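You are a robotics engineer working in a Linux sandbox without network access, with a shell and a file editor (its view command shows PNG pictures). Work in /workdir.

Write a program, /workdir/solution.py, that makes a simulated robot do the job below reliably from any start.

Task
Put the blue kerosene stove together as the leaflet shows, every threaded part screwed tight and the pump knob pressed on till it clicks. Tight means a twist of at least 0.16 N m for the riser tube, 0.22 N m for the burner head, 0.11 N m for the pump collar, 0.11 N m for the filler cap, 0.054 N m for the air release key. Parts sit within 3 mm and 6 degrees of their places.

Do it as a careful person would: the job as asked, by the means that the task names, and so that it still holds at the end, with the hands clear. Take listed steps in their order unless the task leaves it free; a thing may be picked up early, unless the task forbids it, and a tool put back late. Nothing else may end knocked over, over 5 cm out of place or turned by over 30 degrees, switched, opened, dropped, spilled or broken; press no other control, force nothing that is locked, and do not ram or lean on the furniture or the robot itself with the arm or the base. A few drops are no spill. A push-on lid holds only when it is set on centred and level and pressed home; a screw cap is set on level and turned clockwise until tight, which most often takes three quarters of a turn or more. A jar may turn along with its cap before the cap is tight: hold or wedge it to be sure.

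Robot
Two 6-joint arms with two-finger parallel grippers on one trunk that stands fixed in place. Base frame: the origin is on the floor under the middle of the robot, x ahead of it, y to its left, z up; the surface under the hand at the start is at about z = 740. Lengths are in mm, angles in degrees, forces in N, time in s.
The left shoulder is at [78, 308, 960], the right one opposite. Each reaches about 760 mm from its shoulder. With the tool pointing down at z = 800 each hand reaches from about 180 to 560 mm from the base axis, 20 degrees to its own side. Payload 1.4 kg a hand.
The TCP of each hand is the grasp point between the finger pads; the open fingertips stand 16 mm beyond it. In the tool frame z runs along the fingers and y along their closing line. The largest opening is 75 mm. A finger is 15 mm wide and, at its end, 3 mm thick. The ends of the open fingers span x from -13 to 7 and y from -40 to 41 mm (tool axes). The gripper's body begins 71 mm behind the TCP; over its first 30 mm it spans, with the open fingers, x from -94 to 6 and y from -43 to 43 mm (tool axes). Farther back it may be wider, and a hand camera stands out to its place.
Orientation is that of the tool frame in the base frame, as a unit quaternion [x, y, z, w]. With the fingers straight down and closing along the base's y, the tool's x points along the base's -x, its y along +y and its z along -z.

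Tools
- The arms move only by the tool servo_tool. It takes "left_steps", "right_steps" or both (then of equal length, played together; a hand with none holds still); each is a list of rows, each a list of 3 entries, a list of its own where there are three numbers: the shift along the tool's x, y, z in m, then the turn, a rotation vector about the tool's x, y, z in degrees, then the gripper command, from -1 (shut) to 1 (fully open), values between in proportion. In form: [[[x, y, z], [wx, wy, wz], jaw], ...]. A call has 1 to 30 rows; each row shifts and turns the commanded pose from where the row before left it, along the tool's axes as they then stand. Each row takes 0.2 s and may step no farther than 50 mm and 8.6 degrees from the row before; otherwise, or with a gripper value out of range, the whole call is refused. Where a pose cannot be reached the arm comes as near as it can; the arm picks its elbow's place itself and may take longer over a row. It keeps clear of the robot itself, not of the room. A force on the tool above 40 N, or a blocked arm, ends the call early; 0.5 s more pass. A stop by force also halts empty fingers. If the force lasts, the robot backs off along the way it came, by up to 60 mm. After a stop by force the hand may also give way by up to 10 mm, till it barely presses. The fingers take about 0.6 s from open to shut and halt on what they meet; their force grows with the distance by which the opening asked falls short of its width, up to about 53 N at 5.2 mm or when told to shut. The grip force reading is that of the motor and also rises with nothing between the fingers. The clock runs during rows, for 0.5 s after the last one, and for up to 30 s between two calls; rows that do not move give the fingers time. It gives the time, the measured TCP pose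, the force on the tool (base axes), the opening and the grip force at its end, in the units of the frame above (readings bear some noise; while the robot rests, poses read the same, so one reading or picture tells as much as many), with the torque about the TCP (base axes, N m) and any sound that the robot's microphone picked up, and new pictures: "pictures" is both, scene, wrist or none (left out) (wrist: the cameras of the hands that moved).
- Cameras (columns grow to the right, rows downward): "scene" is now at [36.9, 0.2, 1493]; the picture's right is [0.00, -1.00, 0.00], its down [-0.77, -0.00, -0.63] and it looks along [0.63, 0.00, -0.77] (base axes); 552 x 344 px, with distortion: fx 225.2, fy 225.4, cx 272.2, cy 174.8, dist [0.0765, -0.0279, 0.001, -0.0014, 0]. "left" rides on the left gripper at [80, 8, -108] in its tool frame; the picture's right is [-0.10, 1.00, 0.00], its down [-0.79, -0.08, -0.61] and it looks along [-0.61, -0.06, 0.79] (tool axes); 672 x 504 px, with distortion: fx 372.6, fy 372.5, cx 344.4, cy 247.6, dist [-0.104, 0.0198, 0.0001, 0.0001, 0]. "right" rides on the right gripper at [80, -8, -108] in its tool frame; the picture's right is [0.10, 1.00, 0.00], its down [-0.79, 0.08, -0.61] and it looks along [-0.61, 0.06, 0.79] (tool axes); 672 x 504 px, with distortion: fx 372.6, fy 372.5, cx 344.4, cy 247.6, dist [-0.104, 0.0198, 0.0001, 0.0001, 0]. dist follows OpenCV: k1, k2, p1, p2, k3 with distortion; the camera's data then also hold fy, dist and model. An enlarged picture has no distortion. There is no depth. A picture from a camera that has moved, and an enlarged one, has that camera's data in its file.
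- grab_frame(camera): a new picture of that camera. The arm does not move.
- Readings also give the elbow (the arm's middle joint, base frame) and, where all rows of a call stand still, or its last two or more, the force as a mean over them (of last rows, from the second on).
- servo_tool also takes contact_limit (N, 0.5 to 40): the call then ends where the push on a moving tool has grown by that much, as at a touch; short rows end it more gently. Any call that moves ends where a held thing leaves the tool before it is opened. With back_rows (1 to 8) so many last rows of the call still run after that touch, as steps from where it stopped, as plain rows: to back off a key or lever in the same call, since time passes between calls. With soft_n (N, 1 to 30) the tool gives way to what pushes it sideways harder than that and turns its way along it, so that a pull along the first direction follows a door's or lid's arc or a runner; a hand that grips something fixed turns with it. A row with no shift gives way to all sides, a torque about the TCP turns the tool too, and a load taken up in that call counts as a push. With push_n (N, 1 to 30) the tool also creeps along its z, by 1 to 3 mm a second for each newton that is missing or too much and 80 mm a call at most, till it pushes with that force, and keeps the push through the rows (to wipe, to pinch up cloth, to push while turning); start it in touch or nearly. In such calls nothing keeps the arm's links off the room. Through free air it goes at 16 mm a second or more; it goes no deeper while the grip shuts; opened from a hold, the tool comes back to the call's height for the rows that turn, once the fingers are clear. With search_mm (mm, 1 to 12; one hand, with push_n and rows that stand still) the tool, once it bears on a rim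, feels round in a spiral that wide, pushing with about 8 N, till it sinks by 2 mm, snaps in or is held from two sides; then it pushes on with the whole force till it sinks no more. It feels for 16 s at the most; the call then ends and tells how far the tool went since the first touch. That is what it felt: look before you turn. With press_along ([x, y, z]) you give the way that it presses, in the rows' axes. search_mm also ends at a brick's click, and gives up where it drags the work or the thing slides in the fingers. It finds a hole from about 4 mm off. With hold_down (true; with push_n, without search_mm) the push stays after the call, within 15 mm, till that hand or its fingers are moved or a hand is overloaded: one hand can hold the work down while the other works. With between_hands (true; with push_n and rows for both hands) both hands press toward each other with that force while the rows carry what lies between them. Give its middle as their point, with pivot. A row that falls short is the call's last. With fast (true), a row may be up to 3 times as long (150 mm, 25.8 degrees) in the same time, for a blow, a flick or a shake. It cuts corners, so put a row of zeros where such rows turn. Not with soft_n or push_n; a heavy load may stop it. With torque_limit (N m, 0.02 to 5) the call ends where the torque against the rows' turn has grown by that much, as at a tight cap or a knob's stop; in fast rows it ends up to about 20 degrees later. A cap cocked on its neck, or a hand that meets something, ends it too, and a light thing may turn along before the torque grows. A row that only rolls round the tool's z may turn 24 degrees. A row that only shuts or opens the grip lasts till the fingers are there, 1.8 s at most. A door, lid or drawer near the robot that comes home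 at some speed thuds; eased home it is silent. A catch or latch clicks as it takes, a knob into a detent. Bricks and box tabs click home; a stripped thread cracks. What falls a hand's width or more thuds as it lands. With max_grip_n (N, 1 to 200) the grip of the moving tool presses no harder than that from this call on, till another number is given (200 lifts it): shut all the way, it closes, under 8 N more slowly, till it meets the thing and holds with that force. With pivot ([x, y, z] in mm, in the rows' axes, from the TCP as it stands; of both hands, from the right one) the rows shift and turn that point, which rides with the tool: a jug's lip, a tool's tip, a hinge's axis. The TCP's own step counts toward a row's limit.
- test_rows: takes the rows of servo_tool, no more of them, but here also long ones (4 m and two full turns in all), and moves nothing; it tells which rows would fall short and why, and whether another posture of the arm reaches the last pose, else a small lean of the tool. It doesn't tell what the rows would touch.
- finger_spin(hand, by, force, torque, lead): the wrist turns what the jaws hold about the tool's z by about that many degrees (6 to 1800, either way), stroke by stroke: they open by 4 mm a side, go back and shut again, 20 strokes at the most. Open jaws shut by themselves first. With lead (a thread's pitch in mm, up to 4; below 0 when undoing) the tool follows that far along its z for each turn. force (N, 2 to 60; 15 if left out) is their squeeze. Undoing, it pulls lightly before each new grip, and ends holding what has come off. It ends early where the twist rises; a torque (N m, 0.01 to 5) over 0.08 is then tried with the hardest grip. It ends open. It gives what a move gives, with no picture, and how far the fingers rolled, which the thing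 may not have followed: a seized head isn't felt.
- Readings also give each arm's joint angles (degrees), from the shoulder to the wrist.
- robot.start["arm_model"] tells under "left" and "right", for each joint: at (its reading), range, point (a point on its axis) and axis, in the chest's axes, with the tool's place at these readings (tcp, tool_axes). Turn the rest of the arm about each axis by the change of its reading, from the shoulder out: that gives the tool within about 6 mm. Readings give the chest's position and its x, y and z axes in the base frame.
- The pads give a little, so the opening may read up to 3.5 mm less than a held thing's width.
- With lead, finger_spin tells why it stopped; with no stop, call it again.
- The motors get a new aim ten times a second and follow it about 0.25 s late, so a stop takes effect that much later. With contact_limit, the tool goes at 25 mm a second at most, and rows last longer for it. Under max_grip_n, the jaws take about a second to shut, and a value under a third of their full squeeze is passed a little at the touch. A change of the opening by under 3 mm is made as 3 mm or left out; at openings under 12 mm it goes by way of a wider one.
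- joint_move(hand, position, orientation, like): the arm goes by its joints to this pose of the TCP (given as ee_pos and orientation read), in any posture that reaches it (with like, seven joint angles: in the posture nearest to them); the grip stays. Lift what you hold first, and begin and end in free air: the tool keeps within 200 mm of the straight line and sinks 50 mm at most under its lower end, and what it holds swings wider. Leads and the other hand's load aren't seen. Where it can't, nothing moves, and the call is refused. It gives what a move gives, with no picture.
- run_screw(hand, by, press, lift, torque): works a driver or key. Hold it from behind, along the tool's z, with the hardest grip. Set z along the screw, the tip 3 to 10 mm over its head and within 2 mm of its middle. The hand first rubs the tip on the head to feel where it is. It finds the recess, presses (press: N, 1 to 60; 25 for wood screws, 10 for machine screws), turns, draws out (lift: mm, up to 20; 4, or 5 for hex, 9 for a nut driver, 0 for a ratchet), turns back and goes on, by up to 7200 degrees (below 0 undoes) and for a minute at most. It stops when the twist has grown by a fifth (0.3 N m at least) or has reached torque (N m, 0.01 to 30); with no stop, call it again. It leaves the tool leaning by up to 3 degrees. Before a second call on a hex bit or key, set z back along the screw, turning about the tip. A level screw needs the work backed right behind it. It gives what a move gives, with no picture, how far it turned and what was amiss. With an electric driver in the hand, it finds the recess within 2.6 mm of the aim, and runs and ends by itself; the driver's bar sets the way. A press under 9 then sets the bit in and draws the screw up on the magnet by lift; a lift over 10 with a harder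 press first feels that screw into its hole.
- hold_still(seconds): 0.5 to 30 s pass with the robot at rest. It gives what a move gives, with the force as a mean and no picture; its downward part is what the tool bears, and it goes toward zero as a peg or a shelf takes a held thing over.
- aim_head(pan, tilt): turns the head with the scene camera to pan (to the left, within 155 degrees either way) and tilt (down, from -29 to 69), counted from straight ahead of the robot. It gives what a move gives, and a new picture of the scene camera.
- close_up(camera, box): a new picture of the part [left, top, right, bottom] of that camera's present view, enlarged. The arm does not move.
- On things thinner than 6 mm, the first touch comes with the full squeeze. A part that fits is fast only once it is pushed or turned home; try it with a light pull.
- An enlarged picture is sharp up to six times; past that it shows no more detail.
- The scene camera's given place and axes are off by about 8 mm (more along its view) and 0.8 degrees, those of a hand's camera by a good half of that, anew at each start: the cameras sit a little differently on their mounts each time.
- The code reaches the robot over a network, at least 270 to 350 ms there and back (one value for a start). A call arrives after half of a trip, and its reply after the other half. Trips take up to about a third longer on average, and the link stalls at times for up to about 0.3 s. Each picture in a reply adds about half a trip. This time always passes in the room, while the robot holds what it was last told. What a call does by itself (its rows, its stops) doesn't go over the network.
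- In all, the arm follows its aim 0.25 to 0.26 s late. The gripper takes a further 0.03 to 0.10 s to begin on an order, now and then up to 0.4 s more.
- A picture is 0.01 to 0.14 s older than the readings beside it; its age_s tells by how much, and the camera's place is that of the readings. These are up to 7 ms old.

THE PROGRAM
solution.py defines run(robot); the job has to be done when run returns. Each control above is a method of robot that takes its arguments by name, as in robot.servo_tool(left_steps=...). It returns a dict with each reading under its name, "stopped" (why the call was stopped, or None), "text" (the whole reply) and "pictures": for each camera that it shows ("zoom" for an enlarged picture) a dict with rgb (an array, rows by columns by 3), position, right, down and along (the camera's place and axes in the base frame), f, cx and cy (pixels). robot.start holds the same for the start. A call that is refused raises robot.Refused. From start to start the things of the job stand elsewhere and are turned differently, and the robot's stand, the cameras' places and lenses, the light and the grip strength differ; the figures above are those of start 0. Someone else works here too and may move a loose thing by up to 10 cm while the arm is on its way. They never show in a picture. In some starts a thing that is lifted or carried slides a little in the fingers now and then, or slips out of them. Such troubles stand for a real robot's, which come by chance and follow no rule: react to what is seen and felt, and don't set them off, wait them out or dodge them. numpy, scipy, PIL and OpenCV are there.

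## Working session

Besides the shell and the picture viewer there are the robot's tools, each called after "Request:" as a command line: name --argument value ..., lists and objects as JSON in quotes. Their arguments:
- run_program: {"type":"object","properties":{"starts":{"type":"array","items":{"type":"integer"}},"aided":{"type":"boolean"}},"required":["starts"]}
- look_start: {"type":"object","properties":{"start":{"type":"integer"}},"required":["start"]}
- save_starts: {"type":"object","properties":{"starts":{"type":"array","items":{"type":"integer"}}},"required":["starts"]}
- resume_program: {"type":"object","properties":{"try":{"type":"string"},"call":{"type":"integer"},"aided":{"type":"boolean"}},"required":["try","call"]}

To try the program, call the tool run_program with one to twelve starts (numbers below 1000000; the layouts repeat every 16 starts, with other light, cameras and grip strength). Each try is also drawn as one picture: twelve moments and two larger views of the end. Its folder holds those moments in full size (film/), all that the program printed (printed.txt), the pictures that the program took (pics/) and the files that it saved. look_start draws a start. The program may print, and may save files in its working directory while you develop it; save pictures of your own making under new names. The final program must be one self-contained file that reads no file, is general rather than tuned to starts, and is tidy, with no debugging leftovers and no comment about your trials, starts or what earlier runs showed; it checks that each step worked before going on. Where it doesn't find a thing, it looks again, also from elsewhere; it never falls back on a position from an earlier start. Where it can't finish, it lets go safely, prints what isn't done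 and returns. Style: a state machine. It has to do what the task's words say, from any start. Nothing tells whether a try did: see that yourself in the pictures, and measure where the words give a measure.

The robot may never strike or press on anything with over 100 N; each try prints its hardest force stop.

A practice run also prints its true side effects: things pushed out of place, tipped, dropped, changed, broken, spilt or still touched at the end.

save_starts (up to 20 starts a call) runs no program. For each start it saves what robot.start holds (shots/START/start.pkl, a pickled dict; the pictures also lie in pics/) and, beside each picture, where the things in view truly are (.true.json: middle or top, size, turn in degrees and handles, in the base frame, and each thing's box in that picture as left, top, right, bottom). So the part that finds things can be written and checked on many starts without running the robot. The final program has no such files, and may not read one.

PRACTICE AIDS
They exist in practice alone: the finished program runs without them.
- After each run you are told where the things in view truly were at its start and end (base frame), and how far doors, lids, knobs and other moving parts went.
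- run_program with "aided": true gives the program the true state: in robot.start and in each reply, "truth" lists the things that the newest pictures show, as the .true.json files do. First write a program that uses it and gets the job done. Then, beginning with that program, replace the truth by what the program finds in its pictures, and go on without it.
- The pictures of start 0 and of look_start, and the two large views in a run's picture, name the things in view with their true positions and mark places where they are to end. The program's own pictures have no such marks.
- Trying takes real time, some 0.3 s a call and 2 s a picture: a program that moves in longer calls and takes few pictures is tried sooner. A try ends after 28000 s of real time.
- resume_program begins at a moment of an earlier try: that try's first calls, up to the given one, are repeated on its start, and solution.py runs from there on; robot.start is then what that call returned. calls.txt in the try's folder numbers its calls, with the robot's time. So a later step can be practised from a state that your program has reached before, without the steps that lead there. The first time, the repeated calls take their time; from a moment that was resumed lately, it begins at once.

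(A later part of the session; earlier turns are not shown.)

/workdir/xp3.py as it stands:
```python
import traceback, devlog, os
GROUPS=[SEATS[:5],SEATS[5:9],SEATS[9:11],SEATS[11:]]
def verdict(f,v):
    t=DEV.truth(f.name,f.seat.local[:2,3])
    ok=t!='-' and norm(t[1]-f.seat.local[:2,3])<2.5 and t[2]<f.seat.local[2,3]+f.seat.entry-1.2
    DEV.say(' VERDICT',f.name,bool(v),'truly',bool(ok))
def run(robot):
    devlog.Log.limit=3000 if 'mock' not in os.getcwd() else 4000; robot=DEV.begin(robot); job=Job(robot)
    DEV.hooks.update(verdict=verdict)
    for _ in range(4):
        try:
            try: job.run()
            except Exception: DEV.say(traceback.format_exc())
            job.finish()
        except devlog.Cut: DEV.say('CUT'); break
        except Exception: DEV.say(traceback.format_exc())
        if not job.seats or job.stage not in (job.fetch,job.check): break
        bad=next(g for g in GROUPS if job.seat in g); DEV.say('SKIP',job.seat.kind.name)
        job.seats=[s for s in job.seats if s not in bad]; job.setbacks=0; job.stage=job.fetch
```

```bash
cd /workdir; cat src/i_plans.py src/d_chain.py
```

```text
from h_hand import *


# ---------------------------------------------------------------------------
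# Choosing grasps, free spots and the tank's way
# ---------------------------------------------------------------------------

PITCHES = (0, 10, 20, 28, 35, 42, 47, 51)
TURNING_PITCHES = range(-36, 49, 12)
HOVER, EASY_REACH, FAR_REACH = 18.0, 455.0, 560.0
NO_POSTS = np.zeros((0, 4))


class Grasp:
    """A way to hold a thing: local is the tool's pose in the thing's frame, grip the upright part's in the tool's."""

    def __init__(self, hand, thing, hold, width, pitch, room=26):
        self.hand, self.thing, self.width, self.pitch = hand, thing, width, pitch
        self.local, self.rest = hold @ pose(rotation=tool_axes(0, pitch)) @ pose(-PINCH), thing.kind.rest
        self.grip = inverse(self.local) @ self.rest
        self.carrier, self.origin = thing.carrier, thing.local
        self.jaw = min(width + room, OPEN)
        self.back = 38.0 if thing.kind is LEG else max(50.0, thing.kind.height - hold[2, 3] + 32)

    @property
    def tool(self):
        return self.thing.frame @ self.local

    def before(self, distance):
        return self.tool @ pose(-distance * UP)

    @property
    def lifted(self):
        return shifted(self.tool, (37 if self.carrier.kind is RACK else 42) * UP) if self.carrier else self.before(self.back)


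def grasps(hand, thing, pitches=PITCHES, without=None, slack=1):
    """The ways in which the hand can take the thing from where it rests, the most natural first.

    A leg shows best, and swings least, when it is held across its arm.
    """
    posts, found = hand.bench.posts([thing, without]), []
    posts = posts[posts[:, 2] > thing.place[2] + 0.5]
    for (hold, width), pitch in product(thing.kind.holds, pitches):
        for room in (26, 12):
            grasp = Grasp(hand, thing, hold, width, pitch, room)
            stops = (grasp.tool, grasp.before(grasp.back / 2), grasp.before(grasp.back), grasp.lifted)
            if not all(hand.reaches(tool, slack) for tool in stops):
                break
            gap = min(hand.gap(tool, hand.outline(grasp.jaw), posts) for tool in stops)
            if gap > 3:
                cost = abs(pitch) + 0.15 * abs(hand.joints_for(grasp.tool)[5]) + 3 * (max(14 - gap, 0) + 26 - room)
                cost += 20 * sum(norm(twist_between(miss, grasp.tool)) < 35 for miss in thing.misses)
                found.append((cost + 60 * (thing.kind is LEG and width < 10), grasp))
                break
    return [grasp for _, grasp in sorted(found, key=lambda pair: pair[0])]


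def nearest_first(hands, point):
    return sorted(hands, key=lambda hand: norm(point - hand.base))


class Seat:
    """A part's place in the tank's frame.

    The part meets its mate entry above there and is free of everything at clear; from drop it falls home by itself.
    It goes in best when tipped by tip, set down short by run_up with the force landing, and shoved with about push.
    A peg goes into its mate, others go over theirs.
    A threaded part takes about turns degrees, with a squeeze at which the fingers slip once it is tight.
    """

    def __init__(self, kind, local, entry, tip, run_up, peg=False, turns=0, squeeze=0.0, clear=0.0, drop=4.5,
                 landing=2.5, push=2.5):
        self.kind, self.local, self.entry, self.tip, self.run_up, self.peg = kind, local, entry, tip, run_up, peg
        self.turns, self.squeeze, self.threaded = turns, squeeze, turns > 0
        self.clear, self.drop, self.landing, self.push = max(clear, entry), drop, landing, push
        self.yaws = (0,) if kind is LEG else range(0, 360, 90 if kind is RING else 15)
        self.pitches = (0,) if self.threaded else PITCHES if kind in (LEG, RING, PLUNGER) else PITCHES[:2]


def placings(hand, frame, yaws, grip, width, heights, without, slack=1):
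    """Poses of a held part at frame, turned by one of yaws, that the hand can bring it to from heights above."""
    posts, outline, found = hand.bench.posts(without), hand.outline(width + 10), []
    for yaw in yaws:
        goal = frame @ flat_pose((0, 0, 0), yaw)
        tools = [shifted(goal, height * UP) @ inverse(grip) for height in heights]
        if all(hand.reaches(tool, slack) for tool in tools):
            gap = hand.gap(tools[0], outline, posts)
            if gap > -1:
                found.append((goal, hand.joints_for(tools[0])[5], gap))
    return found


def stroke_range(options, room):
    """Of the placings of a threaded part that leave this much room, the longest run of neighbouring rolls."""
    runs = []
    for option in sorted((option for option in options if option[2] > room), key=lambda option: option[1]):
        if not runs or option[1] - runs[-1][-1][1] > 24:
            runs.append([])
        runs[-1].append(option)
    return max(runs, key=len, default=[])


def seatings(hand, part, seat, grip, width, slack=1):
    """Poses in which the hand can bring a part to its seat with slack degrees left in its joints, the best first."""
    frame = hand.bench.tank.frame @ seat.local
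    options = placings(hand, frame, seat.yaws, grip, width, (0 if seat.threaded else 4, seat.entry - 3), [part], slack)
    across = np.cross(UP, toward(heading(hand.base - frame[:3, 3])))

    def hovers(goal):
        tools = [nudged(goal, np.r_[0, 0, seat.clear + HOVER, tip * across]) @ inverse(grip) for tip in (0, seat.tip)]
        return any(hand.reaches(tool, slack) for tool in tools)
    if seat.threaded:
        run = [goal for goal, _, _ in stroke_range(options, 3 + min(slack, 1))]
        return run if len(run) > max(part.kind.period, 75) / 15 and hovers(run[len(run) // 2]) else []
    options.sort(key=lambda option: 0.1 * abs(option[1]) - min(option[2], 12))
    return [goal for goal, _, gap in options if hovers(goal) and (gap > 4 + min(slack, 2) or seat.kind is not LEG)]


def is_firm(grasp):
    """The key can be carried by the ends of its wing, but not turned so."""
    return grasp.thing.kind is not KEY or grasp.width < 10


def is_handy(hand, part, without=None):
    """Whether the part stands upright where the hand can take it firmly from straight above."""
    return not part.kind.angle and any(map(is_firm, grasps(hand, part, (0,), without)))


def grasp_for_seat(hands, part, seat, slacks=(4, 1)):
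    """A grasp in which a hand can take an upright part straight to its seat, or None."""
    for hand, slack in product(nearest_first(hands, part.place), slacks) if part.kind is seat.kind else ():
        useless = set()
        for grasp in filter(is_firm, grasps(hand, part, seat.pitches, slack=min(slack, 1))):
            sort = (grasp.pitch, round(yaw_of(grasp.local)) if part.kind is LEG else 0)
            if sort not in useless and seatings(hand, part, seat, grasp.grip, grasp.width, slack):
                return grasp
            useless.add(sort)


def free_spots(taker, part, keep_off=NO_POSTS, reach=EASY_REACH):
    """Places on the table where the taker could pick the part up, the best first."""
    posts, found = np.vstack([taker.bench.posts([part]), keep_off]), []
    size = part.kind.reach if part.kind.angle else part.kind.radius
    right, left = taker.bench.sides
    for x, y in product(range(245, 600, 15), range(-600, 600, 15)):
        spot = vec(x, y, TABLE)
        distance = norm((spot - taker.base)[:2])
        on_table = x - size > 225 and right + 50 < y - size and y + size < left - 50
        if on_table and 250 < distance < reach and gap_between(np.r_[spot, 0][None], TRUNK) > 150:
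            gap = gap_between(np.r_[spot, size][None], posts)
            if gap > 30:
                found.append((0.1 * norm(spot - part.place) - min(gap, 75) + 0.5 * max(distance - EASY_REACH, 0), spot))
    return [spot for _, spot in sorted(found, key=lambda pair: pair[0])]


def landings(grasp, spot, attitude):
    """The poses in which the part can be set down at a spot, in this attitude but at any yaw; the best first.

    A part that lies is best laid across the arm's way, where the hand can lean toward either of its ends.
    """
    hand, outward = grasp.hand, unit((spot - grasp.hand.base) * (1, 1, 0))
    options = placings(hand, pose(spot), range(0, 360, 20), grasp.grip @ inverse(attitude), grasp.width + 10, (0, 40),
                       [grasp.thing])
    axis = attitude[:3, 2] / max(norm(attitude[:2, 2]), 0.25)
    options.sort(key=lambda option: abs(option[1]) + 300 * (outward @ option[0][:3, :3] @ axis) ** 2)
    return [goal @ attitude for goal, _, gap in options if gap > 6]


def turnings(hand, part, without=None):
    """The grasps of a toppled part, each with an attitude from which it falls into a more upright way of resting."""
    kind, options = part.kind, []
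    halfway = [way.angle for way in kind.upright.ways if 0 < way.angle < kind.angle]
    steady = 17 if halfway and kind.angle > 120 else max(17, kind.angle - 73)
    for grasp in grasps(hand, part, TURNING_PITCHES, without) if kind.angle and kind.upright not in LONG_KINDS else ():
        for pitch in range(-48, 61, 6):
            attitude = kind.upright.grounded(tool_axes(0, pitch) @ grasp.grip[:3, :3])
            tool = shifted(attitude, TABLE * UP) @ inverse(grasp.grip)
            lean = lean_of(attitude)
            costs = [lean] * (lean < steady) + [angle + abs(lean - angle) for angle in halfway if abs(lean - angle) < 10]
            if costs and hand.gap(tool, hand.outline(OPEN), NO_POSTS) > 7:
                options.append((min(costs) + 0.1 * (abs(grasp.pitch) + abs(pitch)), grasp, attitude))
    return options


def turning_plan(hands, part, keep_off):
    """A grasp and a pose on the table that bring a toppled part nearer to standing upright, or None."""
    options = sorted((option for hand in hands for option in turnings(hand, part)), key=lambda option: option[0])
    spots = {hand: free_spots(hand, part, keep_off)[:40:5] for hand in hands if options}
    for _, grasp, attitude in options[:12]:
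        for spot in spots[grasp.hand]:
            for goal in landings(grasp, spot, attitude)[:1]:
                return grasp, goal


def relays(hands, part, spots):
    """Grasps, each with a pose on the table, that bring the part as it rests to one of the spots."""
    for hand, pitch in product(nearest_first(hands, part.place), PITCHES):
        within = [spot for spot in spots if 240 + 3 * pitch < norm((spot - hand.base)[:2]) < 465 + 4.2 * pitch]
        for spot, grasp in product(within[:24:3], grasps(hand, part, (pitch,))[:2] if within else ()):
            for goal in landings(grasp, spot, grasp.rest)[:2 if part.kind.angle else 1]:
                yield grasp, goal


def relay_plan(hands, part, taker, keep_off):
    """A relay after which the taker can pick the part up from above or turn it over; failing that, a step on the way."""
    tried = []
    for grasp, goal in islice(relays(hands, part, free_spots(taker, part, keep_off)), 16 if part.kind.angle else None):
        landed = Thing(part.kind, goal @ inverse(part.kind.rest))
        if turnings(taker, landed, part) if part.kind.angle else is_handy(taker, landed, part):
            return grasp, goal
        tried.append((grasp, goal))
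    if tried and part.kind.angle:
        return tried[0]
    for grasp, goal in relays(hands, part, [] if grasps(taker, part) else free_spots(taker, part, keep_off, FAR_REACH)):
        if grasps(taker, Thing(part.kind, goal @ inverse(part.kind.rest)), without=part):
            return grasp, goal


def swing(grasp, pitch):
    """The grips that a long part, taken where it lay, goes through as the hand swings round it to this pitch."""
    angle = pitch - heading(-grasp.grip[[2, 0], 2])
    turned = nudged(grasp.grip, vec(0, 0, 0, 0, angle, 0), PINCH)
    slide = PINCH - apply(turned, grasp.thing.kind.upright.holds[-1][0][:3, 3])
    return [nudged(grasp.grip, part * np.r_[slide, 0, angle, 0], PINCH) for part in np.linspace(0, 1, int(abs(angle) / 5) + 2)]


def raising_plan(hands, part, seat):
    """For a long part that lies: a grasp, a pose to stand it in, and the swing to a grip fit for its seat; or None."""
    for hand in nearest_first(hands, part.place) if part.kind.angle and seat.kind in LONG_KINDS else ():
        spots = free_spots(hand, Thing(seat.kind, part.frame))[:120:6]
        by_head = [grasp for grasp in grasps(hand, part, TURNING_PITCHES) if apply(inverse(grasp.grip), PINCH)[2] > 80]
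        for grasp, pitch in product(by_head, PITCHES):
            grips = swing(grasp, pitch)
            for spot in spots if seatings(hand, part, seat, grips[-1], grasp.width) else ():
                for goal in landings(grasp, spot, np.eye(4)):
                    if all(hand.reaches(goal @ inverse(grip), 2) for grip in grips):
                        return grasp, goal, grips


def rake_plan(hand, part):
    """Tool poses for a stroke of the shut fingers that draws a far part nearer, from behind it or on its top; or None."""
    outward, depth = unit((part.place - hand.base) * (1, 1, 0)), min(10, part.kind.height - 4)
    posts, outline = hand.bench.posts([part]), hand.outline(0)
    for beyond, pitch, roll in product(np.arange(part.kind.radius + 12, -5, -2), (40, 50, 56, 62, 66, 69), (0, 90, -90)):
        tip = part.place + beyond * outward + (part.kind.height - depth) * UP
        hook = pose(tip, tool_axes(heading(outward), pitch, roll)) @ pose(-15.5 * UP)
        stroke = [shifted(hook, -back * outward + height * UP) for back, height in ((0, depth + 20), (0, 0), (45, 0), (90, 0))]
        if all(hand.reaches(tool) and hand.gap(tool, outline, posts) > -4 for tool in stroke):
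            return stroke


WORK_PLACES = [(322, 40, -90), (324, 28, -90), (324, 50, -90), (326, 38, -98), (332, 16, -96), (347, 18, -80)]
BASE_POSTS = TANK.posts[:4]


def drawback(place, hand, seat):
    """What speaks against a work place: that the hand could not bring a leg to this seat there, or only just."""
    bench, tank, cost = hand.bench, hand.bench.tank, 8 * WORK_PLACES.index(place)
    bench.tank = Thing(TANK, standing(place))
    for slack, penalty in ((5, 100), (1, 200)):
        cost += penalty * (not any(grasp_for_seat([hand], part, seat, [slack]) for part in bench.load_of(bench.rack)))
    bench.tank = tank
    return cost


class Haul:
    """A way for the tank to a work place, bowed to the side by bow."""

    def __init__(self, start, place, bow):
        self.start, self.place, self.bow = start @ pose(TANK.middle), place, bow
        self.twist = twist_between(self.start, standing(place) @ pose(TANK.middle))
        self.length = norm(self.twist[:3]) + abs(bow) + 2 * abs(self.twist[5])
        self.frames = [self.at(part) for part in np.linspace(0, 1, 9)]
        self.swept = np.vstack([np.c_[apply(frame, BASE_POSTS[:, :3]), BASE_POSTS[:, 3]] for frame in self.frames])
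        self.grips, self.righting, self.widths = {}, {}, {}

    def at(self, part):
        aside = vec(0, self.bow * math.sin(math.pi * part), 0)
        return shifted(nudged(self.start, self.twist * part), aside) @ pose(-TANK.middle)

    def gap_to(self, thing):
        return gap_between(np.c_[self.swept[:, :2], np.full(len(self.swept), TABLE), self.swept[:, 3]], thing.posts)

    def choose_grip(self, hand, holds, pitches, posts, righting):
        """The most upright grip that the hand can keep all the way; righting, it ends upright."""
        outline = hand.outline(45)
        for pitch in pitches:
            for hold in holds:
                local = hold @ pose(rotation=tool_axes(0, pitch)) @ pose(-PINCH)
                self.grips[hand], self.righting[hand] = local, pitch * righting
                tools = [self.tool(hand, local, part) for part in np.linspace(0, 1, 9)]
                tools.append(tools[0] @ pose(-45 * UP))
                if all(hand.reaches(tool, 2) and hand.gap(tool, outline, posts) > 16 for tool in tools):
                    return True
        return False

    def tool(self, hand, grip, part):
        return self.at(part) @ grip @ nudged(np.eye(4), vec(0, 0, 0, 0, part * self.righting[hand], 0), PINCH)


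def haul_plan(bench, left, right, drawbacks):
    """The way to a work place that disturbs the least, with the loose parts that stand in it, or None.

    The left hand holds a leg's socket, a little askew if the rack is too near; the right one holds the pump's barrel.
    """
    posts = np.vstack([TRUNK] + [thing.posts for thing in (bench.rack, *bench.load_of(bench.rack))])
    options = []
    for place, cost in drawbacks.items():
        for bow in (0, 18, 36, -18, -36, -70, -105):
            haul = Haul(bench.tank.frame, place, bow)
            room = haul.gap_to(bench.rack)
            in_way = [part for part in bench.loose if haul.gap_to(part) < 20]
            bother = cost + 30 * len(in_way) + 0.1 * abs(bow) + 3 * max(32 - room, 0)
            options += [(bother + 12 * skew, haul, in_way, skew) for skew in (0, 8, 16) if room > 12]
    natural = heading(apply(bench.tank.frame, BARREL) - right.base) - yaw_of(bench.tank.frame)
    barrel = [flat_pose(BARREL - 7 * UP, natural + yaw) for yaw in (0, -15, 15)]
    for _, haul, in_way, skew in sorted(options, key=lambda option: option[0]):
        socket = [SOCKETS[1] @ flat_pose(-12 * UP, 270 + skew)]
        if (haul.choose_grip(left, socket, (0, 15, 25, 35, 45, 55), posts, True)
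                and haul.choose_grip(right, barrel, (35, 45, 55, 60, 65, 69), posts, False)):
            haul.widths = {left: 16.7 + 0.15 * skew, right: 22}
            return haul, in_way
from c_search import *


# ---------------------------------------------------------------------------
# Kinematics. Joints: swivel, shoulder, elbow, wrist pitch, wrist yaw, roll
# ---------------------------------------------------------------------------

SHOULDER, UPPER_ARM, FOREARM, WRIST, HAND = vec(20, 0, 0), vec(0, 0, 264), vec(245, 0, 60), 74.0, vec(44, 0, 166.3)
# Near its full stretch the arm strays from its readings, so the elbow is kept well bent.
LOWEST, HIGHEST = vec(-140, -80, 44, -84, -84, -114), vec(140, 112, 168, 84, 84, 114)
# Swivelled farther toward the other side, the arm meets the trunk.
INWARD_SWIVEL = 67


def link_frames(base, joints):
    """The frames at the six joints and the tool's frame."""
    swivel, shoulder, elbow, pitch, yaw, roll = joints
    frames = [flat_pose(base, swivel)]
    for offset, rotation in ((SHOULDER, turn([0, shoulder, 0])), (UPPER_ARM, turn([0, elbow - 90, 0])),
                             (FOREARM, turn([0, pitch - 90, 0])), (-UP * WRIST, turn([yaw, 0, 0])),
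                             (0 * UP, TOOL_DOWN @ turn([0, 0, roll])), (HAND, None)):
        frames.append(frames[-1] @ pose(offset, rotation))
    return frames


def tool_at(base, joints):
    return link_frames(base, joints)[-1]


def joints_for(base, tool, stretch=False):
    """The joints that give this tool pose, or None where it lies beyond the stretched arm."""
    wrist = apply(tool, -HAND) - base
    swivel = heading(wrist)
    axes = turn([0, 0, -swivel]) @ tool[:3, :3] @ TOOL_DOWN
    tilt = math.atan2(axes[0, 2], axes[2, 2])
    yaw = -math.degrees(math.asin(np.clip(axes[1, 2], -1, 1)))
    roll = -math.degrees(math.atan2(axes[1, 0], axes[1, 1]))
    out, up = math.hypot(*wrist[:2]) + WRIST * math.sin(tilt) - SHOULDER[0], wrist[2] + WRIST * math.cos(tilt)
    upper, fore = norm(UPPER_ARM), norm(FOREARM)
    cosine = (out * out + up * up - upper ** 2 - fore ** 2) / (2 * upper * fore)
    if abs(cosine) > 1 and not stretch:
        return None
    bend = math.acos(np.clip(cosine, -1, 1))
    shoulder = math.degrees(math.atan2(out, up) - math.atan2(fore * math.sin(bend), upper + fore * math.cos(bend)))
    elbow = math.degrees(bend + math.atan2(FOREARM[2], FOREARM[0]))
    return vec(swivel, shoulder, elbow, math.degrees(tilt) + 180 - shoulder - elbow, yaw, roll)


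def joint_slack(joints):
    """How many degrees the joints stand inside their working ranges."""
    return -90.0 if joints is None else float(np.minimum(joints - LOWEST, HIGHEST - joints).min())


def joint_twists(base, joints, point):
    """Per joint, the motion of a point on the tool (mm per radian) and the joint's axis."""
    frames = link_frames(base, joints)
    axes = np.array([frame[:3, column] for frame, column in zip(frames, (2, 1, 1, 1, 0, 2))])
    return np.cross(axes, point - np.array([frame[:3, 3] for frame in frames[:6]])), axes
```

```bash
cd /workdir; cat src/c_models.py; cat build.py; cat ed.py
```

```text
from b_vision import *


# ---------------------------------------------------------------------------
# Models of the gripper, the stove and its parts
# ---------------------------------------------------------------------------

TABLE = 740.0


def finger_shapes(width):
    shapes = []
    for side in (1, -1):
        rings = [rectangle(x, sorted(side * (width / 2 + y) for y in across), z)
                 for z, x, across in ((15.5, (-7, 5.6), (0, 2.8)), (-2.7, (-21.6, 3.4), (0.1, 6.6)),
                                      (-45, (-58.8, 6.2), (2.5, 20.3)))]
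        shapes += [Loft(rings[1], rings[0], GREY), Loft(rings[2], rings[1], GREY)]
    return shapes


def gripper_shapes(width):
    bases = [Loft(rectangle((-94, 7), sorted((side * (width / 2 + 2), side * (width / 2 + 28))), -62),
                  rectangle((-59, 7), sorted((side * (width / 2 + 2), side * (width / 2 + 21))), -45), GREY)
             for side in (1, -1)]
    return finger_shapes(width) + bases + [block((-94, 8), (-width / 2 - 30, width / 2 + 30), (-110, -58), GREY)]


def hole(radius, at):
    return Lathe([(radius, 0), (radius, 0.02), (0, 0.02)], HOLE, at, rims=[1])


DRUM = vec(164.3, 0, 0)
NECK = vec(164.3, -30.2, 118.0)
BARREL = vec(164.3, 30.2, 122.0)
SOCKETS = [flat_pose(77.6 * toward(angle) + UP * 43.2, angle) for angle in (60, 180, 300)]


def tank_shapes():
    corner = math.degrees(math.acos((94 - 66.3) / DRUM[0]))
    outline = [94 * toward(a) for a in np.linspace(corner, 360 - corner, 50)]
    outline += [DRUM + 66.3 * toward(a) for a in np.linspace(-corner, corner, 34)]
    pipe = [3.95 * toward(a) for a in np.arange(22.5, 360, 45)]
    shapes = [prism(outline, 7, 9.4, BLUE, uprights=False),
              Lathe([(59.8, 9.4), (59.8, 103.4), (61.7, 103.4), (61.7, 104), (0, 104)], BLUE, DRUM, rims=[3]),
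              Lathe([(13.6, 9.4), (13.6, 30.7), (2.8, 30.7), (2.8, 39), (0, 39)], BRASS, rims=[0, 1]),
              prism(pipe, 12.6, 105, BRASS, pose((0, 0, 20.6), turn([0, 90, 0]))),
              Lathe([(10.25, -14), (10.25, 0), (0, 0)], BRASS, NECK),
              hole(7.5, NECK),
              Lathe([(11.05, -18), (11.05, 0), (0, 0)], BRASS, BARREL),
              hole(7.6, BARREL)]
    for socket in SOCKETS:
        shapes += [block((-8.37, 8.37), (-7.39, 7.39), (-33.8, 0), BLUE, socket),
                   block((-4.84, 4.84), (-3.84, 3.84), (0, 0.02), HOLE, socket)]
    return shapes


def hexagon(across, z):
    return [across / math.sqrt(3) * toward(angle) + UP * z for angle in range(30, 390, 60)]


def holds(point, width, yaws=range(0, 360, 15)):
    return [(flat_pose(point, yaw), width) for yaw in yaws]


class Kind:
    """A sort of part; period is the turn after which it looks the same, falls are the angles at which it can lie.

    Its holds (frame, width) are places where the fingers can close on it, along the frame's y.
    Its posts (x, y, z, radius) are upright cylinders that stand for it in checks of clearance.
    """

    def __init__(self, name, shapes, radius, height, holds=(), period=0, posts=None, middle=None, falls=()):
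        self.name, self.shapes, self.radius, self.height = name, shapes, radius, height
        self.holds, self.period = holds, period
        self.posts = np.array([(0, 0, 0, radius), (0, 0, height, radius)] if posts is None else posts, float)
        self.material = shapes[0].material
        self.middle = UP * height / 2 if middle is None else vec(*middle)
        self.reach = max(norm(shape.middle - self.middle) + shape.reach for shape in shapes)
        self.large = self.reach > 45
        self.corners = np.vstack([shape.corners for shape in shapes])
        self.upright, self.rest, self.angle = self, np.eye(4), 0
        self.ways = [self] + [Toppled(self, angle, *holds[-1]) for angle in falls]

    def grounded(self, rotation):
        """The pose in which the part, turned so, touches the ground, with its middle over the origin."""
        frame = pose(rotation=rotation) @ pose(-self.middle)
        return shifted(frame, -apply(frame, self.corners)[:, 2].min() * UP)


class Toppled(Kind):
    """A sort of part as it lies when it has fallen over toward the x of a hold; rest is the upright sort's pose in it."""

    def __init__(self, upright, angle, hold, width):
        rest = upright.grounded(turn([0, angle, 0]) @ hold[:3, :3].T)
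        waist = apply(rest, hold[:3, 3])
        waist[2] = max(waist[2], 8.5) if waist[2] > 5 or angle == 180 else 6
        ways = holds(waist, width) if angle == 180 else holds(waist, width, (0, 180))
        super().__init__(upright.name, [Moved(shape, rest) for shape in upright.shapes], upright.radius,
                         apply(rest, upright.corners)[:, 2].max(), ways, 360 * (angle != 180), posts_at(upright, rest))
        self.upright, self.rest, self.angle = upright, rest, abs(angle)


def posts_at(kind, frame):
    posts = np.c_[apply(frame, kind.posts[:, :3]), kind.posts[:, 3]]
    posts[:, 2] += posts[:, 3] * math.sin(math.radians(lean_of(frame)))
    return posts


def bored(radius, depth):
    """The start of a profile with a bore from below."""
    return [(0, depth), (radius, depth), (radius, 0)]


RISER = Kind('riser tube', [
    Lathe(bored(3, 9) + [(13.15, 0), (13.15, 5.8), (9, 10), (9, 18.8)], BRASS, rims=[2, 3, 4]),
    Loft(hexagon(25.4, 18.8), hexagon(25.4, 37), BRASS), Loft(hexagon(25.4, 37), hexagon(20.8, 39.1), BRASS, False),
    Lathe([(10, 39.1), (10, 45), (3.85, 45), (3.85, 56.2), (3, 57), (0, 57)], BRASS, rims=[1, 2, 4])],
    14.7, 57, holds(26 * UP, 25.4, range(30, 390, 60)), 60,
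    [(0, 0, 0, 14), (0, 0, 22, 14), (0, 0, 45, 14), (0, 0, 57, 4)])
CUP = Kind('priming cup', [
    Lathe([(4.4, 0), (20, 0), (25, 7.3), (25, 12.8), (23, 12.8), (20.7, 2.6), (4.4, 2.6), (4.4, 0)], BRASS,
          rims=range(7))], 25, 13, holds(10.5 * UP, 50), falls=[180])
HEAD = Kind('burner head', [
    Lathe(bored(4, 9) + [(12, 0), (12, 20), (24.1, 24.6), (25.1, 33.6), (25.1, 40.4), (21.4, 40.4), (21.4, 33.8),
                         (6, 33.8), (6, 44.9), (4.5, 45.9), (0, 45.9)], BRASS, rims=[2, 3, 5, 6, 7, 8, 10, 12])],
    25.1, 46, holds(35 * UP, 50.2), posts=[(0, 0, 0, 25), (0, 0, 40.3, 25), (0, 0, 46, 6)], falls=[64, 165])
INNER_CAP = Kind('inner burner cap', [
    Lathe([(10.8, 15.6), (9.3, 18), (0, 18)], STEEL, rims=[0]), Lathe([(10.8, 0), (10.8, 15.6)], MIRROR, rims=[0]),
    Lathe(bored(8, 15) + [(10.8, 0)], STEEL, rims=[2])], 10.7, 18, holds(15 * UP, 21.4), falls=[90, 180])
OUTER_CAP = Kind('outer burner cap', [
    Lathe([(0, 24), (18.5, 24), (18.5, 1.3), (20.5, 1.3), (20.7, 25.4), (20.1, 26.8), (0, 26.8)], BLACK, rims=[1, 2, 3, 5])],
    20.7, 28, holds(19 * UP, 41.4), falls=[90, 180])
LEG = Kind('leg', [
    block((-4.9, 4.9), (-3.8, 3.8), (0, 154.5), BLACK), block((-31.6, -4.9), (-3.8, 3.8), (135, 144), BLACK)],
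    6, 154.5, holds(135 * UP, 7.6, (0, 180)) + holds((-13.35, 0, 139.5), 36.5, (90, 270)), 360,
    [(0, 0, z, 6) for z in range(0, 150, 14)] + [(0, 0, 154.5, 6)] + [(x, 0, 144, 5.5) for x in (-10, -19, -28)],
    falls=[90, -90])
RING = Kind('pot ring', [Lathe([(43.1, 0), (70, 0), (70, 3.5), (43.1, 3.5), (43.1, 0)], BLACK)]
            + [block((45.4, 68), (-3.5, 3.5), (3.5, 19.6), BLACK, flat_pose((0, 0, 0), a)) for a in range(0, 360, 90)],
            70, 20, [hold for a in range(0, 360, 90) for hold in holds(56.7 * toward(a) + 16 * UP, 22.6, (a - 90, a + 90))],
            90, [(*56 * toward(a)[:2], 4 if a % 90 else 20, 14) for a in range(0, 360, 10)])
FILLER_CAP = Kind('filler cap', [
    Lathe(bored(10.5, 12) + [(16.5, 0), (16.5, 16.8), (3, 16.8), (3, 23.3), (2, 24), (0, 24)], BRASS, rims=[1, 2, 3, 4, 7])],
    16.5, 24, holds(11.5 * UP, 33), posts=[(0, 0, 0, 16.5), (0, 0, 17, 16.5), (0, 0, 24, 3)], falls=[101, 154])
KEY = Kind('air release key', [
    Lathe(bored(3.2, 7) + [(7.4, 0), (7.4, 9.5), (0, 9.5)], BRASS, rims=[2, 3, 4]),
    block((-11.6, 11.6), (-2.1, 2.1), (10.3, 22), BRASS)],
    12, 22, holds(23.8 * UP, 4.2, (0, 180)) + holds(16 * UP, 23.2, (90, 270)), 180, falls=[111])
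PLUNGER = Kind('pump plunger', [
    Lathe([(0, 0.5), (7.65, 0.5), (7.65, 14.7), (0, 14.7)], DARK_WOOD),
    Lathe([(2.5, 14.7), (2.5, 100), (0, 100)], MIRROR, rims=[1])], 7.65, 100, holds(86 * UP, 5.4),
    posts=[(0, 0, 0, 7.65), (0, 0, 14.7, 7.65)] + [(0, 0, z, 3) for z in range(20, 101, 10)], falls=[93])
COLLAR = Kind('pump collar', [
    Lathe(bored(11.3, 11) + [(16, 0), (16, 14.5), (15.6, 15), (0, 15)], BRASS, rims=[1, 2, 3, 4]),
    hole(3.65, (0, 0, 15)), hole(3.65, (0, 0, 10.9))], 16, 15, holds(11.5 * UP, 32), falls=[90, 180])
KNOB = Kind('pump knob', [
    Lathe([(0, 0), (5.1, 0), (12.9, 7.7), (12.9, 20), (11.3, 22), (0, 22)], RED, rims=[1, 2, 3, 4]),
    hole(2.8, (0, 0, -0.1))], 12.9, 22, holds(14 * UP, 25.8), falls=[45, 90, 180])
RISER.ways.append(Toppled(RISER, 90, pose(26 * UP), 28))
KEY.ways.append(Toppled(KEY, 63, pose((-5, 0, 19.5)), 4.2))
for way in LEG.ways[1:]:
    way.holds = way.holds + holds((0, 0, 8.5), 9.8, (0, 180))
RACK = Kind('rack', [
    block((-100, 100), (-29.7, 54.5), (0, 8.1), DARK_WOOD), block((-100, 100), (-15.8, 16), (8.1, 37.3), DARK_WOOD),
    hole(7.75, (75, 0, 37.3))], 110, 37.3, period=360,
    posts=[(x, 0, 37.3, 20) for x in range(-88, 89, 22)] + [(x, y, 8.1, 26) for x in range(-80, 81, 32) for y in (-8, 33)])
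RACK_LEGS = [flat_pose((x, 0, 9), -90) for x in (25, -25, -75)]
RACK_PLUNGER = pose((75, 0, 10))
TANK = Kind('tank', tank_shapes(), 165, 122, period=360, middle=(70, 0, 40), posts=[
    (0, 0, 9.4, 94), (82, 0, 9.4, 80), (*DRUM[:2], 9.4, 66.3), (*DRUM[:2], 104, 61.7), (*NECK, 10.3), (*BARREL, 11),
    (0, 0, 30.7, 13.6), (0, 0, 39, 4)] + [(*socket[:3, 3], 10) for socket in SOCKETS]
    + [(x, 0, 24.6, 6) for x in range(20, 105, 10)])
LOOSE_KINDS = (HEAD, CUP, RISER, FILLER_CAP, COLLAR, KEY, INNER_CAP, OUTER_CAP, KNOB, RING)
LONG_KINDS = (LEG, PLUNGER)


def loaded_rack(legs):
    shapes = RACK.shapes + [Moved(shape, frame) for frame in legs for shape in LEG.shapes]
    return Kind('rack', shapes, 110, 100 if legs else 37, period=360)


class Thing:
    """A part and where it is thought to be: on its own, or at local in what carries it.

    While it counts as fallen, the way in which it rests is in doubt. Misses are tool poses that failed to take it.
    """

    def __init__(self, kind, local, carrier=None, known=True):
        self.kind, self.local, self.carrier = kind, local, carrier
        self.known, self.fallen, self.misses = known, False, []

    @property
    def frame(self):
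        return self.local if self.carrier is None else self.carrier.frame @ self.local

    @property
    def place(self):
        return self.frame[:3, 3]

    @property
    def middle(self):
        return apply(self.frame, self.kind.middle)

    @property
    def posts(self):
        return posts_at(self.kind, self.frame)

    @property
    def ways(self):
        return self.kind.upright.ways if self.fallen else [self.kind]

    def set(self, frame, kind=None):
        self.kind, self.local, self.carrier, self.known = kind or self.kind, frame, None, True

    def lay(self, frame):
        """It is let go in this pose on the table, and falls into the nearest way of resting."""
        kind = min(self.kind.ways, key=lambda way: (abs(way.angle - lean_of(frame) + 2), -way.rest[2, :3] @ frame[2, :3]))
        axis = 2 if kind.angle else 0
        self.set(standing([*apply(frame, self.kind.middle)[:2], heading(frame[:3, axis]) - heading(kind.rest[:3, axis])]), kind)
        self.fallen = lean_of(frame) > 5

    def doubt(self):
        """It was not found by touch: a loose part is to be looked at again, one already in doubt to be searched for."""
        if self.fallen:
            self.lose()
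        self.fallen = self.carrier is None

    def lose(self):
        self.local, self.kind, self.carrier = standing([*self.middle[:2], 0]), self.kind.upright, None
        self.known, self.fallen = False, True


def standing(place, floor=TABLE):
    return flat_pose((place[0], place[1], floor), place[2])


@lru_cache(maxsize=None)
def hull_points(width):
    """Points on the outside of the gripper and its camera, about 10 mm apart where they may come near things."""
    points = []
    for z in np.r_[15.5, 8, np.arange(-2.7, -57, -9)]:
        back = np.interp(-z, [-15.5, 2.7, 45, 57], [-7, -21.6, -58.8, -75])
        outer = np.interp(-z, [-15.5, 2.7, 45, 57], [2.8, 6.6, 20.3, 26])
        for x in np.linspace(back, 5.6, int((5.6 - back) / 10) + 2):
            points += [(x, side * (width / 2 + y), z) for side in (1, -1) for y in (0, outer)]
    across = max(width / 2 + 29, 46)
    points += [(x, y, -60) for x in np.linspace(-94, 7, 8) for y in np.linspace(-across, across, 9)]
    points += [(x, y, z) for x in (-94, -44, 7) for y in (-44, 0, 44) for z in (-85, -110, -140, -175)]
    camera = ((40, -90), (40, -125), (66, -95), (91, -97), (108, -120), (84, -138))
    points += [(x, y, z) for x, z in camera for y in (-24, 0, 24)]
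    return np.array(points)


def gap_between(points, posts):
    """The least distance from points (x, y, z, radius) to posts; below zero where they overlap."""
    if not len(posts):
        return 1e3
    side = np.hypot(points[:, None, 0] - posts[:, 0], points[:, None, 1] - posts[:, 1]) - posts[:, 3] - points[:, 3:]
    over = points[:, None, 2] - posts[:, 2]
    return float((np.hypot(np.maximum(side, 0), np.maximum(over, 0)) + np.minimum(np.maximum(side, over), 0)).min())
"python3 build.py [final] : src/*.py -> solution.py"
import sys,glob,re
final='final' in sys.argv
out=[] if final else ["import sys; sys.path.insert(0,'/workdir')\n"]
for f in sorted(glob.glob('/workdir/src/*.py')):
    L=[l for l in open(f) if not re.match(r'from [a-z]_\w+ import \*',l) and not(final and l.rstrip().endswith('# dev'))]
    out.append(''.join(L).strip('\n')+'\n\n\n')
if len(sys.argv)>1 and not final: out.append(open(sys.argv[1]).read())
s=re.sub(r'\n{4,}','\n\n\n',''.join(out)).rstrip()+'\n'
s=re.sub(r'\n\n\n(    def |    @)',r'\n\n\1',s)
open('/workdir/solution.py','w').write(s); compile(s,'solution.py','exec'); print(s.count('\n'),'lines')
import re,sys
def sub(f,a,b,n=1):
    p='/workdir/src/'+f; s=open(p).read()
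    assert s.count(a)>=1,(f,a[:60])
    assert n==0 or s.count(a)==n,(f,a[:60],s.count(a))
    open(p,'w').write(s.replace(a,b))
def cut(f,start,end,new=''):
    "replace from start up to (not including) end"
    p='/workdir/src/'+f; s=open(p).read(); i=s.index(start); j=s.index(end,i+1) if end else len(s)
    open(p,'w').write(s[:i]+new+s[j:])
```

```bash
cd /workdir; cat replay.py; cat tone2.py; cat kv.py; ls; grep -n "View(" src/*.py devtap.py mock.py xp3.py
```

```text
"job,m=replay('028_start533',71): runs that try's program on its logged replies up to a call"
import pickle,cv2,types,sys,numpy as np
sys.path.insert(0,'/workdir')
import devtap
class Stop(BaseException): pass
class Fake:
    class Refused(Exception): pass
    def __init__(s,d,stop):
        s.f=open(f'/workdir/runs/{d}/log.pkl','rb'); s.d=d; s.stop=stop; s.calls=0; s._n=0; s.last={}; s.start=s.next()[2]
    def next(s):
        while True:
            e=pickle.load(s.f)
            if not e[0].startswith('note'): break
        for p in e[2]['pictures'].values():
            p['rgb']=cv2.imread(f"/workdir/runs/{s.d}/p/"+p['file'].split('/')[-1])[:,:,::-1].copy(); s._n=p['n']
        s.last.update({a:b for a,b in e[2].items() if a in('time_s','truth')})
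        return e
    def note(s,*a,**k): pass
    def __getattr__(s,name):
        def g(**k):
            s.calls+=1
            if s.calls>s.stop: raise Stop()
            if not s.__dict__.get('ahead'): s.ahead=s.next()
            if s.ahead[2]['call']>s.calls: raise s.Refused('refused')
            e,s.ahead=s.ahead,None
            if e[0]!=name: print('DIVERGED',s.calls,name,e[0]); raise Stop()
            return e[2]
        return g
def replay(d,stop,src=None,loud=False):
    m=types.ModuleType('sol'); exec(compile(open(src or f'/workdir/runs/{d}/solution.py').read(),'sol','exec'),m.__dict__)
    r=Fake(d,stop); D=m.DEV; D.robot=r; say=D.say
    if not loud: D.say=lambda *a:None
    job=m.Job(r)
    try: job.run()
    except Stop: pass
    D.say=say
    return job,m
import pickle,glob,sys,numpy as np
sys.path.insert(0,'src'); sys.path.insert(0,'.')
from b_vision import *
import b_vision
TABLE=740
R=[]
for d in sorted(glob.glob('shots/*'),key=lambda s:int(s.split('/')[1])):
    s=pickle.load(open(d+'/start.pkl','rb')); row=[]
    for c in ('scene','left','right'):
        v=View(s['pictures'][c])
        pts=np.array([(x,y,TABLE) for x in range(240,760,10) for y in range(-460,461,10)])
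        px=v.project(pts); ok=v.holds(px)
        t=tones_of(sample(v.smooth,px[ok])); w=t[:,:2].sum(1)
        sel=abs(w-np.percentile(w,75))<0.2
        m=np.median(t[sel],0)
        g=v.smooth.mean(2); noise=np.median(abs(v.rgb.astype(float).mean(2)-g))
        row+=[*m,sel.mean(),noise]
    R.append(row); print(d[6:],np.round(row,2))
R=np.array(R); np.set_printoptions(precision=2,suppress=True,linewidth=200); print(R.min(0));print(R.max(0));print(R.mean(0));print(R.std(0))
import re,glob,sys
name=sys.argv[1]
for f in sorted(glob.glob('runs/02[1-9]_start*/dev.txt')+glob.glob('runs/03[4-9]_start*/dev.txt')):
    L=open(f).read().split('\n'); cur=None; rec={}
    for l in L:
        if '=====' in l: cur=l.split('===== ')[1].rsplit(' ',1)[0]
        if cur!=name: continue
        m=re.search(r' (measured|landed|settled|upright|wobbled) \[(.*?)\] \S+ \S+ \(T \[(.*?)\] (\S+)',l)
        if m:
            if m[1]=='landed': rec={}
            rec[m[1]]=([float(x) for x in m[2].split()],[float(x) for x in m[3].split()],float(m[4]))
        m=re.search(r'shove (\S+) (\S+)',l)
        if m: rec['gone']=float(m[2])
        if 'VERDICT' in l:
            s=f[5:17]+' '+l.split()[-3][0]+l.split()[-1][0]
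            for k in ('landed','settled','upright','wobbled'):
                if k in rec: s+=f' {k[0]} r{(rec[k][0][0]**2+rec[k][0][1]**2)**.5:4.1f} z{rec[k][0][2]:5.1f} ({rec[k][2]:.0f})'
            print(s,'gone',rec.get('gone'))
__pycache__
an1.py
an2.py
an3.py
an4.py
an5.py
bias.py
build.py
calls.py
col1.py
devlog.py
devtap.py
dv.py
dv2.py
ed.py
exp.py
exp2.py
far.py
fin.py
fit2.py
fit_finger.py
fit_part.py
fit_tank.py
fuzz.py
fz0.txt
fz1.txt
ih.py
ih2.py
ih3.py
ih4.py
ih5.py
ih6.py
inh.py
ins.sh
j0.py
jl.py
kn.py
kv.py
kv2.py
leg3.py
leg4.py
lg.sh
lib0.py
m0.txt
m13.txt
mock.py
mont.py
mover.py
ov.py
pa.py
pf0.txt
pf1.txt
pics
planfuzz.py
r0.txt
r1.txt
ral.py
reach.py
refit.py
replay.py
rg.py
rod.py
rollf.py
rollg.py
rollh.py
rp.py
runs
shots
shv.py
sl2.py
slips.py
solution.py
src
src_017
src_018
src_021
src_022
src_023
src_024
src_025
src_026
src_029
src_034
start0
t1.py
t13.py
t2.py
t550.py
t_a.py
tankmv.py
th.py
tl.py
tone1.py
tone2.py
tp.py
tr.py
trk.py
ts1.py
tw.py
tw2.py
unused.py
v
why.py
xp1.py
xp2.py
xp3.py
xp4.py
xp_haul.py
yawt.py
yawt2.py
src/g_bench.py:22:    return View(robot.close_up(camera=camera, box=box)['pictures']['zoom'])
src/g_bench.py:81:        view = View(self.robot.aim_head(pan=aim[0], tilt=aim[1])['pictures']['scene'])
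src/h_hand.py:27:        self.lens = View(robot.start['pictures'][side])
src/h_hand.py:208:            view = View(self.robot.grab_frame(camera=self.side)['pictures'][self.side])
mock.py:18:        s.mount={h:inverse(s.T[h])@View(s.start['pictures'][h]).told for h in SIDES}; s.held={h:None for h in SIDES}; s.head=(0,50.7); s.spin=0; s.dropped=None; s.was={h:75 for h in SIDES}
mock.py:93:        v=View(p); rays=v.rays(np.stack(np.meshgrid(np.arange(W),np.arange(H)),-1))
```

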